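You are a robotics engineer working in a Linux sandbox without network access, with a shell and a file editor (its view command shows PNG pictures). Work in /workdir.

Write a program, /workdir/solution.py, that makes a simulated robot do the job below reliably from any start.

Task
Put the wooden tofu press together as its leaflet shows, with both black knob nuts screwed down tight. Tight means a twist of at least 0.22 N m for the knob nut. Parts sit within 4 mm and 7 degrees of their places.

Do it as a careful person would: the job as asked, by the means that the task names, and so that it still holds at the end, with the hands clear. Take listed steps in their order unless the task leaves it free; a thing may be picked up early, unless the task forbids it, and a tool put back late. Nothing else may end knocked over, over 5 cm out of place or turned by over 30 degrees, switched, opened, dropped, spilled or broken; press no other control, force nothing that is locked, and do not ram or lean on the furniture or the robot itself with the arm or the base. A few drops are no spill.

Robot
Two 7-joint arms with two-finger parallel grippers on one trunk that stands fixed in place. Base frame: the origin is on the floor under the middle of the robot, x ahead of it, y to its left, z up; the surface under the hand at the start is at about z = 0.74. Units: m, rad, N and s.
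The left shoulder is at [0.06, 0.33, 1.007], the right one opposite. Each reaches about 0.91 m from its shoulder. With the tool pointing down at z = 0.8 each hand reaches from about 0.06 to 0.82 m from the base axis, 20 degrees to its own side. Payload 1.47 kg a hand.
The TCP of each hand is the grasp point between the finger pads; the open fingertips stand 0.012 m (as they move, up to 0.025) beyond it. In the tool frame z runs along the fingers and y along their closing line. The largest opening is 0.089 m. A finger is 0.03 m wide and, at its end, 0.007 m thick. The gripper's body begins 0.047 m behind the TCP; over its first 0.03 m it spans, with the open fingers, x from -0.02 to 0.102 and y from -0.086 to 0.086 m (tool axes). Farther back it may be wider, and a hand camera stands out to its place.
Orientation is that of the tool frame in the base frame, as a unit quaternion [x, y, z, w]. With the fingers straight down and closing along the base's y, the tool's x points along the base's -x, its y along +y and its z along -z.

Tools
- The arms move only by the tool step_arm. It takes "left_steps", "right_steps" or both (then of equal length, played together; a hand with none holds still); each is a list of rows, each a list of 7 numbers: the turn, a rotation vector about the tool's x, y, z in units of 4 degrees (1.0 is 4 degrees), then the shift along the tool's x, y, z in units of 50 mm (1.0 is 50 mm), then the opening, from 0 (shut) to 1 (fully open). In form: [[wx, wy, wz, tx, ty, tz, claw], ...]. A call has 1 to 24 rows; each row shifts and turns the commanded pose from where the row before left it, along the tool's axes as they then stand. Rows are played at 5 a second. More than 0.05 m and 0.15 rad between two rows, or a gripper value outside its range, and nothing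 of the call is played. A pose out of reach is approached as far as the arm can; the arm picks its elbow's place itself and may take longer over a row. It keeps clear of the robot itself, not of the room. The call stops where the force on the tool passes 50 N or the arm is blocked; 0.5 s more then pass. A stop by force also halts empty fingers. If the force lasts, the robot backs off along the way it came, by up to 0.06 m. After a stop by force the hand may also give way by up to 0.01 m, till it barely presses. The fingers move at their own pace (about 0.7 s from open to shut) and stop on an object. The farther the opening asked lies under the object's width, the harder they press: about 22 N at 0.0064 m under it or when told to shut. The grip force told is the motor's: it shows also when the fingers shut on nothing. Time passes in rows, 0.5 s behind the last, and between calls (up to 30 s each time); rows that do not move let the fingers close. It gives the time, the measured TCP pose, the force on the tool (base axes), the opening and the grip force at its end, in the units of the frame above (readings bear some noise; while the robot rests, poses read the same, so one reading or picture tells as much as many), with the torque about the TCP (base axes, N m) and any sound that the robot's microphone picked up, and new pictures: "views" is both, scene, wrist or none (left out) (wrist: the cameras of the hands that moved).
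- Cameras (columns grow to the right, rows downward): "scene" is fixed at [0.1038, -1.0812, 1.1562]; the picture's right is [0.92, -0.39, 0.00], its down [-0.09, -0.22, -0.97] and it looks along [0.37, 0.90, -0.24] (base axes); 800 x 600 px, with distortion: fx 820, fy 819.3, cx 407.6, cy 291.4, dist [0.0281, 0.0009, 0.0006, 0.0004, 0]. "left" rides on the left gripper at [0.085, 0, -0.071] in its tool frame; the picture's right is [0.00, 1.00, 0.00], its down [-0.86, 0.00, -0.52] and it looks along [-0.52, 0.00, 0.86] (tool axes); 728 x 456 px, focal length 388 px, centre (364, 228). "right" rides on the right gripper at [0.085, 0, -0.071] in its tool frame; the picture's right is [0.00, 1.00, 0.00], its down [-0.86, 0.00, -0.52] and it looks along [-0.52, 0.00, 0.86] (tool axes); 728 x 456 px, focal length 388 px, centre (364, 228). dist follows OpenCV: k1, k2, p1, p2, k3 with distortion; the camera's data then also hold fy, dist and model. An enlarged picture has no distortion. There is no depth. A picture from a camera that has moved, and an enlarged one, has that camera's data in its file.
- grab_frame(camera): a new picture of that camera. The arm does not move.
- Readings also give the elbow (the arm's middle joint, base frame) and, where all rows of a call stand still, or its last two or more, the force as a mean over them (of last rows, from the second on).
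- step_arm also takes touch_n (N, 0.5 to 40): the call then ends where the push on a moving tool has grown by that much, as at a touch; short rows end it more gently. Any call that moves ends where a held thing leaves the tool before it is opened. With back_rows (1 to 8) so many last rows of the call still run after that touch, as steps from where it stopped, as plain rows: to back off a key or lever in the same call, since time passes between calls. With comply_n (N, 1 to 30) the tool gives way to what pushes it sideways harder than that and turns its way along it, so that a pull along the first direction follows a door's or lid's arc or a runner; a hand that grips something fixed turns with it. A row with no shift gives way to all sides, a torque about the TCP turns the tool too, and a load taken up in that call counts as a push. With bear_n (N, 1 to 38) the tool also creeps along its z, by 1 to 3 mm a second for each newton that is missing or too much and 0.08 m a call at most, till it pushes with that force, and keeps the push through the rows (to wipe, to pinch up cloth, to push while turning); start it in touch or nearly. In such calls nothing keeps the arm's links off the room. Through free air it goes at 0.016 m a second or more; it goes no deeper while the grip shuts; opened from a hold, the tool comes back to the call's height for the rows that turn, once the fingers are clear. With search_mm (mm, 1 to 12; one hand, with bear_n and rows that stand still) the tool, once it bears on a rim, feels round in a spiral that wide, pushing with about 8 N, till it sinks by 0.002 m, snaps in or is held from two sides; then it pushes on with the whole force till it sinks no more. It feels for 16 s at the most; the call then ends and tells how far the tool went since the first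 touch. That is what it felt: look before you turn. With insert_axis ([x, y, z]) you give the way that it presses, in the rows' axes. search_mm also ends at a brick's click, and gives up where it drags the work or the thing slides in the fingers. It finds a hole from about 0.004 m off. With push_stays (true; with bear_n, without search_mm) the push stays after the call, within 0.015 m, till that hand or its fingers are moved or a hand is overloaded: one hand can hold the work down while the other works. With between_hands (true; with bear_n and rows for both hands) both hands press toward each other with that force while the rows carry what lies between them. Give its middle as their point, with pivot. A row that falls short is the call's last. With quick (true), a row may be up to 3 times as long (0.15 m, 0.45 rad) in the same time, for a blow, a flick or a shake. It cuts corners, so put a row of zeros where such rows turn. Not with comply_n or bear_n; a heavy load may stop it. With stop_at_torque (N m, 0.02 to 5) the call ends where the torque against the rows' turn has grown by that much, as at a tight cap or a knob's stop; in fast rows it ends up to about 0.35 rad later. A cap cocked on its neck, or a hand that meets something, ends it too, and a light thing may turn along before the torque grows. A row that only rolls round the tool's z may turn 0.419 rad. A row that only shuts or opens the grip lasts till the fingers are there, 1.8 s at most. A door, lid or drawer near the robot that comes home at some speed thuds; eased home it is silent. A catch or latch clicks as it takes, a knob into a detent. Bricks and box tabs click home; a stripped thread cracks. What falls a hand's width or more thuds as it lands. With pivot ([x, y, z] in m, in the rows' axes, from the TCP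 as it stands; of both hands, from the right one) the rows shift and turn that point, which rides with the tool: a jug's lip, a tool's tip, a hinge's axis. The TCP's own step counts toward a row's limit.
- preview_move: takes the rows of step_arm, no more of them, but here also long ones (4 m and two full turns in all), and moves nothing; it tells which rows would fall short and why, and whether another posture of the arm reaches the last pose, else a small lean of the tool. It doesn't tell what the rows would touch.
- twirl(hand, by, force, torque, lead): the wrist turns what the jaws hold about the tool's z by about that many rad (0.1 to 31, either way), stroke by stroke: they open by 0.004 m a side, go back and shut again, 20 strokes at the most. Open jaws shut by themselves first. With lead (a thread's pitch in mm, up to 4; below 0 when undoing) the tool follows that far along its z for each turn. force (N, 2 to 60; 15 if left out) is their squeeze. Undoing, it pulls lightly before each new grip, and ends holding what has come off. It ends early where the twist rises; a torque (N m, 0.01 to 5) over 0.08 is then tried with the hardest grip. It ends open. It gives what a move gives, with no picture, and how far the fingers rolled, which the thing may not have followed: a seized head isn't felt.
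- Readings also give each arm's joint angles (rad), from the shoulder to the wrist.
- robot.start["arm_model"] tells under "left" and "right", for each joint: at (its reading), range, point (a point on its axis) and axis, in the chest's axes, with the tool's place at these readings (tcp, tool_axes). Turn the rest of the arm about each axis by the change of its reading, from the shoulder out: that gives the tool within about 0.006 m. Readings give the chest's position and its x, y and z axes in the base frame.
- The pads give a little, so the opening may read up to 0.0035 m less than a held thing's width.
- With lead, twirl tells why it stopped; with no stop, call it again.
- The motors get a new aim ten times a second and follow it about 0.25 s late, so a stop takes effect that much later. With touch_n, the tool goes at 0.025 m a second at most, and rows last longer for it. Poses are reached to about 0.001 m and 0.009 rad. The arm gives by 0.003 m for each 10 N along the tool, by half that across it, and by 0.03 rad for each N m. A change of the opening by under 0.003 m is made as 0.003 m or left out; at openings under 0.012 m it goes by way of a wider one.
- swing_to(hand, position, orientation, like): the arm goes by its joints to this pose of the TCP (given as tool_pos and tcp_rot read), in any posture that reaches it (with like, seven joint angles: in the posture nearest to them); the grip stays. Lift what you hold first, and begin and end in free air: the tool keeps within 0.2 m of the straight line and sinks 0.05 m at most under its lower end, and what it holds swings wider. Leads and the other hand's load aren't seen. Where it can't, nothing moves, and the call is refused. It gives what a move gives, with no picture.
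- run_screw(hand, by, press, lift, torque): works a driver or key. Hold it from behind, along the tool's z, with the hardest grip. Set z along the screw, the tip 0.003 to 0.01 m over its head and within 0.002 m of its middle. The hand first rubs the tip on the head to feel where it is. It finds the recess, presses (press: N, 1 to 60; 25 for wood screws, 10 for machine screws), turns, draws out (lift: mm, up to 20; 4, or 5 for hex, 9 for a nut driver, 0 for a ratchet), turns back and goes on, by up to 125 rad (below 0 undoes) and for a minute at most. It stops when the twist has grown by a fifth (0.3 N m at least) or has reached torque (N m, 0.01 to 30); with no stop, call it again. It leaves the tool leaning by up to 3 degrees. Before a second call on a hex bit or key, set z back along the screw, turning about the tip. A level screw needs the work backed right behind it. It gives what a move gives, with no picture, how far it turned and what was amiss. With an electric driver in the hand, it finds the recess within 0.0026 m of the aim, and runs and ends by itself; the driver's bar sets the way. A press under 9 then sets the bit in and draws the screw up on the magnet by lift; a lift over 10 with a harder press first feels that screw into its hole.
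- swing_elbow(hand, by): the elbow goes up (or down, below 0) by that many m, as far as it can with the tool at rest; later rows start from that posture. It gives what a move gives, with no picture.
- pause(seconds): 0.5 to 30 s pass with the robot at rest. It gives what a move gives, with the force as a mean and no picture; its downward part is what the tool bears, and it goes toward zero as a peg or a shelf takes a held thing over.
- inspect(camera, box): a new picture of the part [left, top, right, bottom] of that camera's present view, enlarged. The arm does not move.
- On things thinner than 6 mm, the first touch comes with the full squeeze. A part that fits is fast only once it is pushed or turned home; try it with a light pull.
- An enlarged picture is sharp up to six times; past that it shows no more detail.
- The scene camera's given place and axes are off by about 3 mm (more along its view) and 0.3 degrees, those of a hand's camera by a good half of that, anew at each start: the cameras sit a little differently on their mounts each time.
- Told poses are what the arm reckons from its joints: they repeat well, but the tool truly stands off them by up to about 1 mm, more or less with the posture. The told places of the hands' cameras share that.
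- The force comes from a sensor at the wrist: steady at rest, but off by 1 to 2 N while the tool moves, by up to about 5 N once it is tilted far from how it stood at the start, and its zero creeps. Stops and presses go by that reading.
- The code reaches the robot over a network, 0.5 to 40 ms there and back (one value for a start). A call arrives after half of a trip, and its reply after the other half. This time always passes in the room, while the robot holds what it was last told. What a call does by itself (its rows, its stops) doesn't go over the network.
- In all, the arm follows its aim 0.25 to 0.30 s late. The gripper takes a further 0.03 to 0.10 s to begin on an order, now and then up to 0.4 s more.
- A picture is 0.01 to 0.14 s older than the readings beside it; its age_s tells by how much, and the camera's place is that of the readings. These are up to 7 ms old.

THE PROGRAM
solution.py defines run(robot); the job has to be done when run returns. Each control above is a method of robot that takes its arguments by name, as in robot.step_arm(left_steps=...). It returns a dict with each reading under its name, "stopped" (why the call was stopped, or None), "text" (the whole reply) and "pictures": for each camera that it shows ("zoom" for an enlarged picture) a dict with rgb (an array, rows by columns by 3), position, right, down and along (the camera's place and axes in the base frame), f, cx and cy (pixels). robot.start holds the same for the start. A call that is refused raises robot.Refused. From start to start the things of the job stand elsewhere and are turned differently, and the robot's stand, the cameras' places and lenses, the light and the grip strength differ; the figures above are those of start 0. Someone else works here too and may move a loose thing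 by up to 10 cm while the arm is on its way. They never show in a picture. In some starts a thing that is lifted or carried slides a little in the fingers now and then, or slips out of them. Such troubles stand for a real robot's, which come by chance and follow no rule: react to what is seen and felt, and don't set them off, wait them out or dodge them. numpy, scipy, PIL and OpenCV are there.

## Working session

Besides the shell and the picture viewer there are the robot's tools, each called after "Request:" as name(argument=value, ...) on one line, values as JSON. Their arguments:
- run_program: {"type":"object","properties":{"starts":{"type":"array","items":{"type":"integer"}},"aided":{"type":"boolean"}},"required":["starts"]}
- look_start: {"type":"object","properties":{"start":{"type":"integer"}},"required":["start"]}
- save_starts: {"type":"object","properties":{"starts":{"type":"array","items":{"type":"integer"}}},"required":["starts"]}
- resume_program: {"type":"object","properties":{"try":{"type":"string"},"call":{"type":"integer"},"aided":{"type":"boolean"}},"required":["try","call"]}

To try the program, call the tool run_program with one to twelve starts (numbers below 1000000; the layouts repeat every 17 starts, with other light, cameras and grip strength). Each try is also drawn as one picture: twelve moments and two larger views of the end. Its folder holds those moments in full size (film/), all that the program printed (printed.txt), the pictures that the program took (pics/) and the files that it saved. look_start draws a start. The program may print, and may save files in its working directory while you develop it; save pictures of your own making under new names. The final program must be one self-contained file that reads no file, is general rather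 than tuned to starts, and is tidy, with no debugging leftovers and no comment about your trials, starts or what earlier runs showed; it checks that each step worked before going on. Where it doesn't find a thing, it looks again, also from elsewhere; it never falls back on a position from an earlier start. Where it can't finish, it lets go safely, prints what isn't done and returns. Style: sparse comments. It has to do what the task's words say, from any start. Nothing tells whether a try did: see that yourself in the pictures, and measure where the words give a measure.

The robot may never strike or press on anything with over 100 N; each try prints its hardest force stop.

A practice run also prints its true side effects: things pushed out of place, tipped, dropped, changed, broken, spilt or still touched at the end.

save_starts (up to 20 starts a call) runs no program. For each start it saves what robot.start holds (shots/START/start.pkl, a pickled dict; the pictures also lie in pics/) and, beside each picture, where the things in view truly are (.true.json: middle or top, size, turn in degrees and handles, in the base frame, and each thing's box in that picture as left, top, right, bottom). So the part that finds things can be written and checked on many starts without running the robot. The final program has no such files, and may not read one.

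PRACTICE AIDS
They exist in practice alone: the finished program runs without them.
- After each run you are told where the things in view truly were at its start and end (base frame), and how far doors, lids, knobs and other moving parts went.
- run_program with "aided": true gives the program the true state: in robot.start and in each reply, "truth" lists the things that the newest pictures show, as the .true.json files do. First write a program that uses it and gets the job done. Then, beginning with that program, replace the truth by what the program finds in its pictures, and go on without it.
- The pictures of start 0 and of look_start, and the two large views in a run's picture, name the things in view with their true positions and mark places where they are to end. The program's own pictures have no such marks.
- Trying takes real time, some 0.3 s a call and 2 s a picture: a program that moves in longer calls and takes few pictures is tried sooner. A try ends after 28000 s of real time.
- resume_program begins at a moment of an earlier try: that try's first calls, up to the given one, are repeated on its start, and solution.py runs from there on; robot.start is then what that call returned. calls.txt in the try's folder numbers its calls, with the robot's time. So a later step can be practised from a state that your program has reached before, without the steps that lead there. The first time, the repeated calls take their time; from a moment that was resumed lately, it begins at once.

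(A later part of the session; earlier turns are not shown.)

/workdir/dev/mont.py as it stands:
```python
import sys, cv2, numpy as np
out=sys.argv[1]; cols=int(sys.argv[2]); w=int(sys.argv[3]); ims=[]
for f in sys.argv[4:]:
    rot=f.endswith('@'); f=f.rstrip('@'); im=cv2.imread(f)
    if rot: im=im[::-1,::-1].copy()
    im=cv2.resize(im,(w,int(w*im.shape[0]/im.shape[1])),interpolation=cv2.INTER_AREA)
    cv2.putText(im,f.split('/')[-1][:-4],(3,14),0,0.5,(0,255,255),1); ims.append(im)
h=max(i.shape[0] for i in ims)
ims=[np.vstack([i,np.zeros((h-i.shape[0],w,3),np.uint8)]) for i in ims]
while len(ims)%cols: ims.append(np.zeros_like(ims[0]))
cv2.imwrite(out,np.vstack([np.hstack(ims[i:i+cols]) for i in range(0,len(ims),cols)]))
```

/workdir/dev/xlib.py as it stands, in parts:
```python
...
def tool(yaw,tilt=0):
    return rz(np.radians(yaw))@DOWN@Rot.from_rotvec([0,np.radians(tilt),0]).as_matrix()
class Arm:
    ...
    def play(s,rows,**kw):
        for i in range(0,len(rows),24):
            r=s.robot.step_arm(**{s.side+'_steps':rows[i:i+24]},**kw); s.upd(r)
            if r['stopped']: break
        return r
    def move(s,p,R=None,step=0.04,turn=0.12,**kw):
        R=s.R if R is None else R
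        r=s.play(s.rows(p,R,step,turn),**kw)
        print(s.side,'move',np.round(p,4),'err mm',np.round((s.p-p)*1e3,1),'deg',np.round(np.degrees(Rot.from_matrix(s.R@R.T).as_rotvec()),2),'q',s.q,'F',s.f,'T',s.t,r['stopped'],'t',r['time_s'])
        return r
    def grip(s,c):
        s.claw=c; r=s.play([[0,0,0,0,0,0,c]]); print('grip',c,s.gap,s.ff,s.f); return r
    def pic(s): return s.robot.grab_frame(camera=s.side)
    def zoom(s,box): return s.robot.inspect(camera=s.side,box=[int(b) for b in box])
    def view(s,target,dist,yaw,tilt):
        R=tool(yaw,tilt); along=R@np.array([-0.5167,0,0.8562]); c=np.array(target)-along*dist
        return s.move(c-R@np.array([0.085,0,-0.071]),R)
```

View /workdir/dev/m.png

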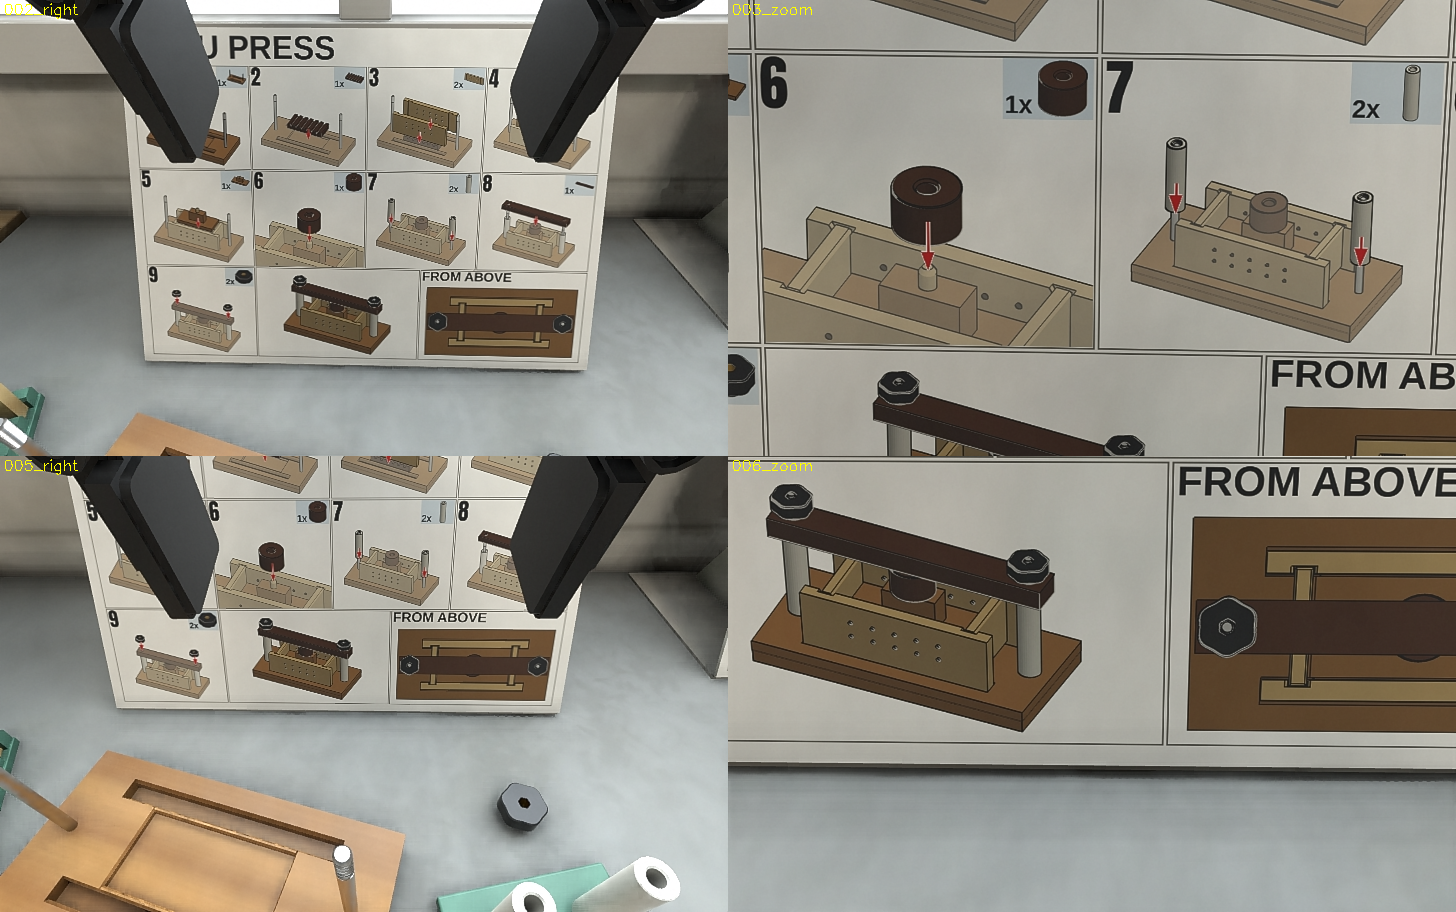

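View /workdir/dev/m2.png

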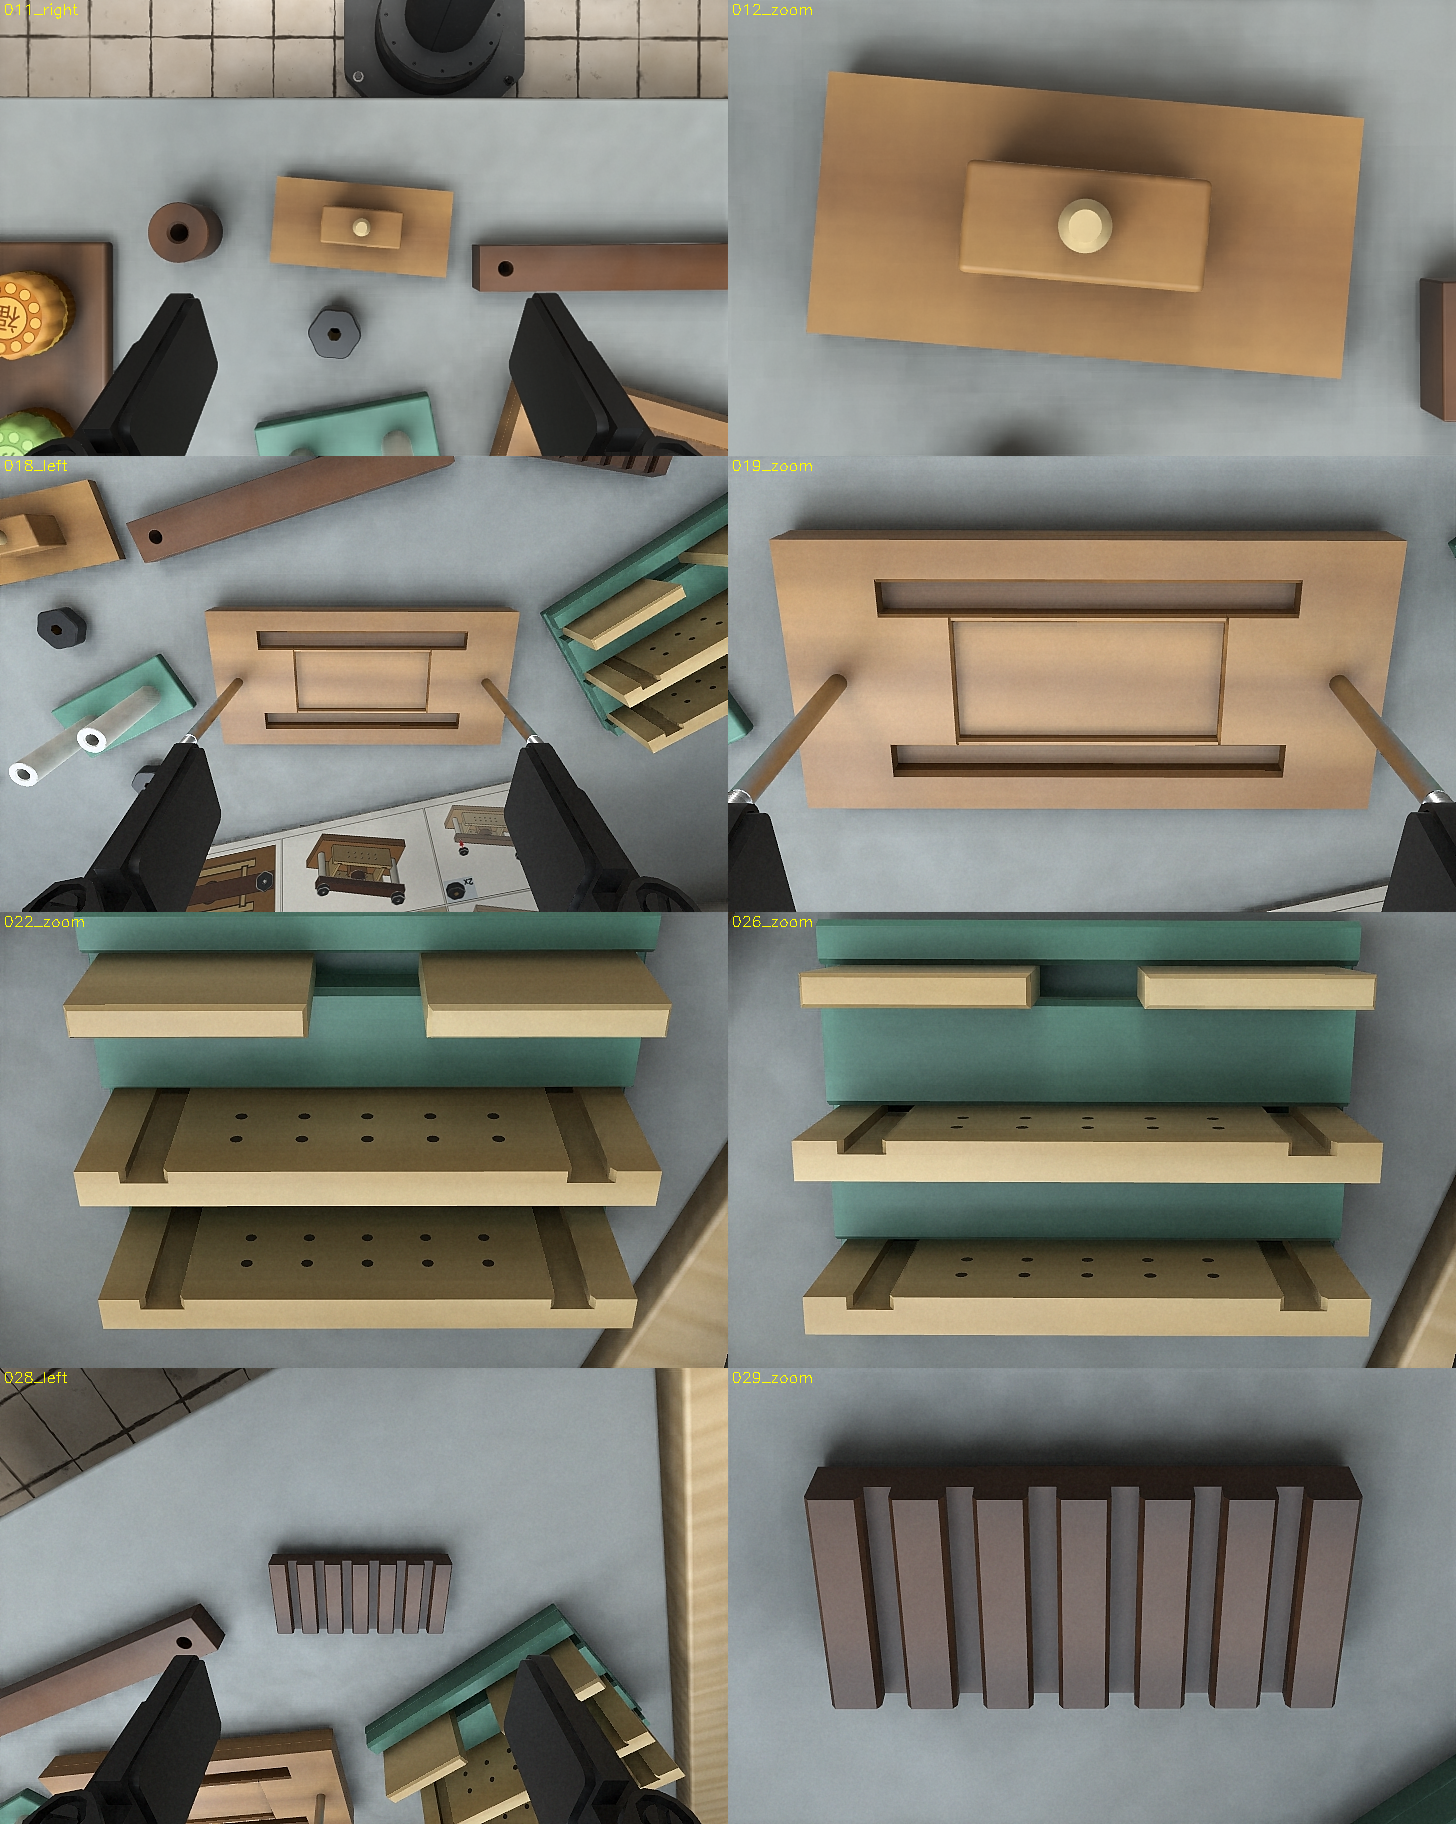

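```bash
cd /workdir; cat dev/xlib.py > solution.py; cat >> solution.py <<'EOF'
def proj(c,P):
    d=np.array(P)-c['position']; return np.array([c['cx']+c['f']*(d@c['right'])/(d@c['along']),c['cy']+c['f']*(d@c['down'])/(d@c['along'])])
def szoom(robot,P,w):
    u=proj(robot.start['pictures']['scene'],P); h=w*.75
    robot.inspect(camera='scene',box=[int(u[0]-w/2),max(0,int(u[1]-h/2)),int(u[0]+w/2),int(u[1]+h/2)])
def run(robot):
    L=Arm(robot,'left'); R=Arm(robot,'right')
    L.move([0.3,0.45,1.1],tool(40))
    P=[0.45,-0.25,1.0]
    R.move(P,tool(-22.6)); szoom(robot,[0.45,-0.25,1.07],290)
    R.move(P,tool(-112.6))
    for c in (1,0.6,0.4,0.2,0.0):
        R.grip(c); szoom(robot,[0.45,-0.25,1.06],240); R.pic()
    R.grip(1)
    # small steps
    for d in (0.0005,0.0005,0.0005,0.0005,-0.001,-0.001,0,0):
        R.play([[0,0,0,d/0.05,0,0,1]]); print(d,R.p,R.q)
    for i in range(4):
        R.move(P,tool(-112.6))
    # side views
    R.move([0.35,-0.2,0.95],tool(-90)); R.move([0.35,-0.2,0.95],tool(-180))
    R.view([0.541,-0.197,0.75],0.2,-180,10); R.zoom([304,190,424,266])
    R.view([0.476,-0.294,0.755],0.2,-180,10); R.zoom([294,184,434,272])
    R.move([0.45,-0.25,0.95],tool(-180,0))
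    R.view([0.472,-0.18,0.765],0.2,-185,-25); R.zoom([224,140,504,316])
    R.view([0.476,-0.294,0.755],0.2,-180,-25); R.zoom([294,184,434,272])
    R.move([0.45,-0.25,0.98],tool(-90,0))
    R.view([0.618,-0.157,0.83],0.2,-90,10); R.zoom([304,190,424,266])
    R.view([0.498,-0.085,0.758],0.2,-90,10); R.zoom([304,190,424,266])
    R.move([0.45,-0.25,1.0],tool(-90,0))
    R.view([0.625,-0.067,0.872],0.17,-90,-15); R.zoom([304,190,424,266])
    R.move([0.45,-0.25,1.0],tool(-90,0))
    for P in ([0.541,-0.197,0.75],[0.472,-0.18,0.765],[0.63,-0.08,0.77]): szoom(robot,P,130)
EOF
```

```text
(no output)
```

Request:
run_program(starts=[0])

```text
start 0: the program ran to its end; ended at 50 s after 55 calls; force stops 0; side effects: none; picture: runs/004_start0/film.png
truly, at the start (base frame, m): tofu press base middle [0.653, 0.032, 0.811], turned -106.0 degrees; ribbed drain board middle [0.516, 0.245, 0.749], turned 66.0 degrees; grooved side board middle [0.676, 0.3, 0.779], turned -70.0 degrees; end board middle [0.647, 0.237, 0.774], turned -70.0 degrees; grooved side board middle [0.721, 0.316, 0.779], turned -70.0 degrees; end board middle [0.614, 0.331, 0.774], turned -70.0 degrees; pressing lid middle [0.472, -0.18, 0.767], turned -95.0 degrees; round pressing block middle [0.476, -0.294, 0.753], turned 168.0 degrees; stop sleeve middle [0.618, -0.157, 0.79], turned 101.0 degrees; stop sleeve middle [0.629, -0.22, 0.79], turned 101.0 degrees; cross bar middle [0.498, 0.018, 0.749], turned -90.0 degrees; knob nut middle [0.701, -0.196, 0.749], turned 103.0 degrees; knob nut middle [0.541, -0.197, 0.749], turned -5.0 degrees; baked mooncake middle [0.527, -0.395, 0.761], turned -100.0 degrees; green peg stand middle [0.623, -0.188, 0.755], turned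 -79.0 degrees; cooling board middle [0.572, -0.395, 0.745], turned -90.0 degrees
truly, at the end (base frame, m): tofu press base middle [0.653, 0.032, 0.811], turned -106.0 degrees; ribbed drain board middle [0.516, 0.245, 0.749], turned 66.0 degrees; grooved side board middle [0.676, 0.3, 0.779], turned -70.0 degrees; end board middle [0.647, 0.237, 0.774], turned -70.0 degrees; grooved side board middle [0.721, 0.316, 0.779], turned -70.0 degrees; end board middle [0.614, 0.331, 0.774], turned -70.0 degrees; pressing lid middle [0.472, -0.18, 0.767], turned -95.0 degrees; round pressing block middle [0.476, -0.294, 0.753], turned 168.0 degrees; stop sleeve middle [0.618, -0.157, 0.79], turned 101.0 degrees; stop sleeve middle [0.629, -0.22, 0.79], turned 101.0 degrees; cross bar middle [0.498, 0.018, 0.749], turned -90.0 degrees; knob nut middle [0.701, -0.196, 0.749], turned 103.0 degrees; knob nut middle [0.541, -0.197, 0.749], turned -5.0 degrees; baked mooncake middle [0.527, -0.395, 0.761], turned -100.0 degrees; green peg stand middle [0.623, -0.188, 0.755], turned -79.0 degrees; cooling board middle [0.572, -0.395, 0.745], turned -90.0 degrees
0.225  1.206 -0.775] F [-0.1  0.   0.1] T [ 0.   -0.01  0.  ] None t 22.8
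right move [ 0.35 -0.2   0.95] err mm [-0.6  0.2 -0.4] deg [-0.    0.16  0.08] q [ 1.026 -0.597 -0.538  2.557 -0.321  1.136 -0.866] F [-0.4 -0.5 -0.3] T [ 0.06 -0.04  0.  ] None t 24.1
right move [ 0.35 -0.2   0.95] err mm [ 0.2  0.5 -0.1] deg [-0.    0.11  0.11] q [ 0.703 -0.524 -0.255  2.564 -0.141  1.094  0.546] F [-0.4 -0.2 -0.4] T [ 0.01 -0.06 -0.01] None t 27.5
right move [ 0.5417 -0.197   0.8519] err mm [ 1.2 -0.3  0.9] deg [-0.11  0.02 -0.01] q [ 0.641  0.173 -0.361  2.251  0.019  0.56   0.274] F [ 0.1 -0.1 -0.2] T [0.01 0.   0.  ] None t 29.3
right move [ 0.4767 -0.294   0.8569] err mm [-1.2  0.3 -0.7] deg [ 0.   -0.21 -0.  ] q [ 0.534 -0.108 -0.45   2.559 -0.127  0.506  0.187] F [ 0.1  0.2 -0.1] T [-0.04  0.01  0.  ] None t 30.6
right move [ 0.45 -0.25  0.95] err mm [-0.3  0.   0.5] deg [ 0.   -0.34 -0.23] q [ 0.632 -0.244 -0.403  2.327 -0.112  1.037  0.298] F [-0.3  0.2 -0.3] T [-0.03 -0.04  0.01] None t 31.8
right move [ 0.5308 -0.1851  0.8481] err mm [-1.1 -0.3 -0.4] deg [0.27 0.2  0.36] q [ 0.538  0.565 -0.377  1.632  0.314  1.422  0.134] F [ 0.3 -0.1 -0.3] T [0.01 0.07 0.  ] None t 34.1
right move [ 0.535  -0.294   0.8381] err mm [-0.2  0.7  0.5] deg [-0.02  0.29 -0.11] q [ 0.408  0.559 -0.419  1.681  0.222  1.396 -0.089] F [-0.1 -0.1  0. ] T [ 0.    0.   -0.01] None t 36.1
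right move [ 0.45 -0.25  0.98] err mm [ 0.   0.6 -0.7] deg [-0.08 -0.24 -0.16] q [ 0.595 -0.265 -0.36   2.265 -0.105  1.124 -1.278] F [ 0.3  0.1 -0.3] T [-0.02  0.04  0.01] None t 39.5
right move [ 0.618  -0.1563  0.9319] err mm [ 0.2 -0.1 -0.6] deg [-0.18  0.06  0.25] q [ 0.525  0.403 -0.339  1.651  0.337  1.096 -1.513] F [ 0.2 -0.3 -0.6] T [0.05 0.02 0.01] None t 41.1
right move [ 0.498  -0.0843  0.8599] err mm [-0.1  0.1  0.8] deg [ 0.3  -0.25  0.06] q [ 0.702  0.201 -0.248  2.152  0.311  0.735 -1.335] F [ 0.  -0.3  0.1] T [0.03 0.   0.01] None t 42.5
right move [ 0.45 -0.25  1.  ] err mm [-0.5  0.3  0.5] deg [ 0.16  0.   -0.16] q [ 0.635 -0.283 -0.391  2.213 -0.113  1.194 -1.267] F [ 0.1 -0.2  0.2] T [0.02 0.02 0.01] None t 44.5
right move [ 0.625  -0.045   0.9433] err mm [ 0.3 -0.8 -0.4] deg [-0.27  0.16 -0.02] q [ 0.689  0.764 -0.251  1.023 -0.059  1.501 -1.068] F [-0.3 -0.2 -0.3] T [ 0.01 -0.04  0.01] None t 47.2
right move [ 0.45 -0.25  1.  ] err mm [ 0.2  0.8 -1. ] deg [ 0.   -0.16 -0.  ] q [ 0.637 -0.283 -0.389  2.218 -0.115  1.185 -1.267] F [-0.1 -0.3 -0.2] T [0.03 0.   0.01] None t 50.0
```

```bash
cd /workdir; cut -c1-110 runs/004_start0/printed.txt | sed -n 2,21p; P=runs/004_start0/pics; ls $P | grep png | tr '\n' ' '
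cat > dev/grid.py <<'EOF'
import cv2, json, numpy as np
P='runs/004_start0/pics/'
import glob
zs=sorted(glob.glob(P+'*zoom.png'))
def proj(c,X):
    d=np.array(X)-c['position']; return (int(c['cx']+c['f']*(d@c['right'])/(d@c['along'])),int(c['cy']+c['f']*(d@c['down'])/(d@c['along'])))
out=[]
for k in (0,1,3,4):
    im=cv2.imread(zs[k]); c=json.load(open(zs[k][:-3]+'json'))
    im=(255*(im/255.)**0.6).astype(np.uint8)
    h=np.array([np.sin(np.radians(67.4)),-np.cos(np.radians(67.4)),0]); o=np.array([0.45,-0.25,1.0])
    for a in range(-12,13,2):
        cv2.line(im,proj(c,o+h*a/100+[0,0,-0.04]),proj(c,o+h*a/100+[0,0,0.2]),(0,0,255) if a==0 else (0,200,255),1)
    for z in range(-4,21,2):
        cv2.line(im,proj(c,o-h*.12+[0,0,z/100]),proj(c,o+h*.12+[0,0,z/100]),(0,0,255) if z==0 else (0,200,255),1)
    out.append(cv2.addWeighted(im,0.5,(255*(cv2.imread(zs[k])/255.)**0.6).astype(np.uint8),0.5,0)[:600])
cv2.imwrite('dev/m.png',np.vstack([np.hstack(out[:2]),np.hstack(out[2:])]))
EOF
python3 dev/grid.py; python3 dev/mont.py dev/m2.png 3 520 $(ls $P/*zoom.png | tail -10 | sed -n '1p;2p;3p;5p;6p;7p;8p;9p;10p')
```

```text
right move [ 0.45 -0.25  1.  ] err mm [-0.5 -0.6 -0.3] deg [0.04 0.22 0.11] q [ 1.286 -0.469 -0.93   2.197 -0.
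right move [ 0.45 -0.25  1.  ] err mm [ 0.   0.2 -0.4] deg [ 0.03 -0.25 -0.4 ] q [ 0.956 -0.342 -0.668  2.213 
grip 1 0.0887 0.1 [ 0.   0.  -0.2]
grip 0.6 0.0529 0.0 [-0.1  0.1  0. ]
grip 0.4 0.036 0.0 [-0.1  0.  -0.1]
grip 0.2 0.018 0.0 [ 0.1  0.  -0.2]
grip 0.0 0.0 18.0 [ 0.   0.1 -0.2]
grip 1 0.0887 0.0 [ 0.1  0.1 -0.1]
0.0005 [ 0.4506 -0.2489  0.9999] [ 0.958 -0.34  -0.67   2.211 -0.223  1.206 -0.775]
0.0005 [ 0.4506 -0.249   0.9999] [ 0.958 -0.34  -0.67   2.211 -0.223  1.206 -0.775]
0.0005 [ 0.4508 -0.2481  0.9999] [ 0.96  -0.337 -0.67   2.21  -0.222  1.204 -0.775]
0.0005 [ 0.4508 -0.2482  0.9999] [ 0.958 -0.337 -0.67   2.21  -0.222  1.204 -0.775]
-0.001 [ 0.4504 -0.249   1.    ] [ 0.958 -0.34  -0.67   2.211 -0.223  1.204 -0.775]
-0.001 [ 0.4503 -0.249   1.    ] [ 0.958 -0.34  -0.67   2.211 -0.223  1.204 -0.775]
0 [ 0.45   -0.25    0.9999] [ 0.956 -0.342 -0.67   2.213 -0.225  1.206 -0.775]
0 [ 0.45 -0.25  1.  ] [ 0.956 -0.342 -0.67   2.213 -0.225  1.206 -0.775]
right move [ 0.45 -0.25  1.  ] err mm [0. 0. 0.] deg [ 0.03 -0.25 -0.24] q [ 0.956 -0.342 -0.67   2.213 -0.225
right move [ 0.45 -0.25  1.  ] err mm [0. 0. 0.] deg [ 0.03 -0.25  0.17] q [ 0.956 -0.342 -0.67   2.213 -0.225
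right move [ 0.45 -0.25  1.  ] err mm [0.2 0.  0.2] deg [-0.16  0.44  0.17] q [ 0.96  -0.33  -0.674  2.201 -0.
right move [ 0.45 -0.25  1.  ] err mm [-0.2  0.1 -0.1] deg [ 0.06 -0.1  -0.24] q [ 0.955 -0.342 -0.668  2.213 
000_left.png 000_right.png 000_scene.png 003_zoom.png 007_zoom.png 008_right.png 010_zoom.png 011_right.png 013_zoom.png 014_right.png 016_zoom.png 017_right.png 020_zoom.png 021_right.png 041_zoom.png 043_zoom.png 046_zoom.png 049_zoom.png 053_zoom.png 055_zoom.png 059_zoom.png 061_zoom.png 062_zoom.png 063_zoom.png 
```

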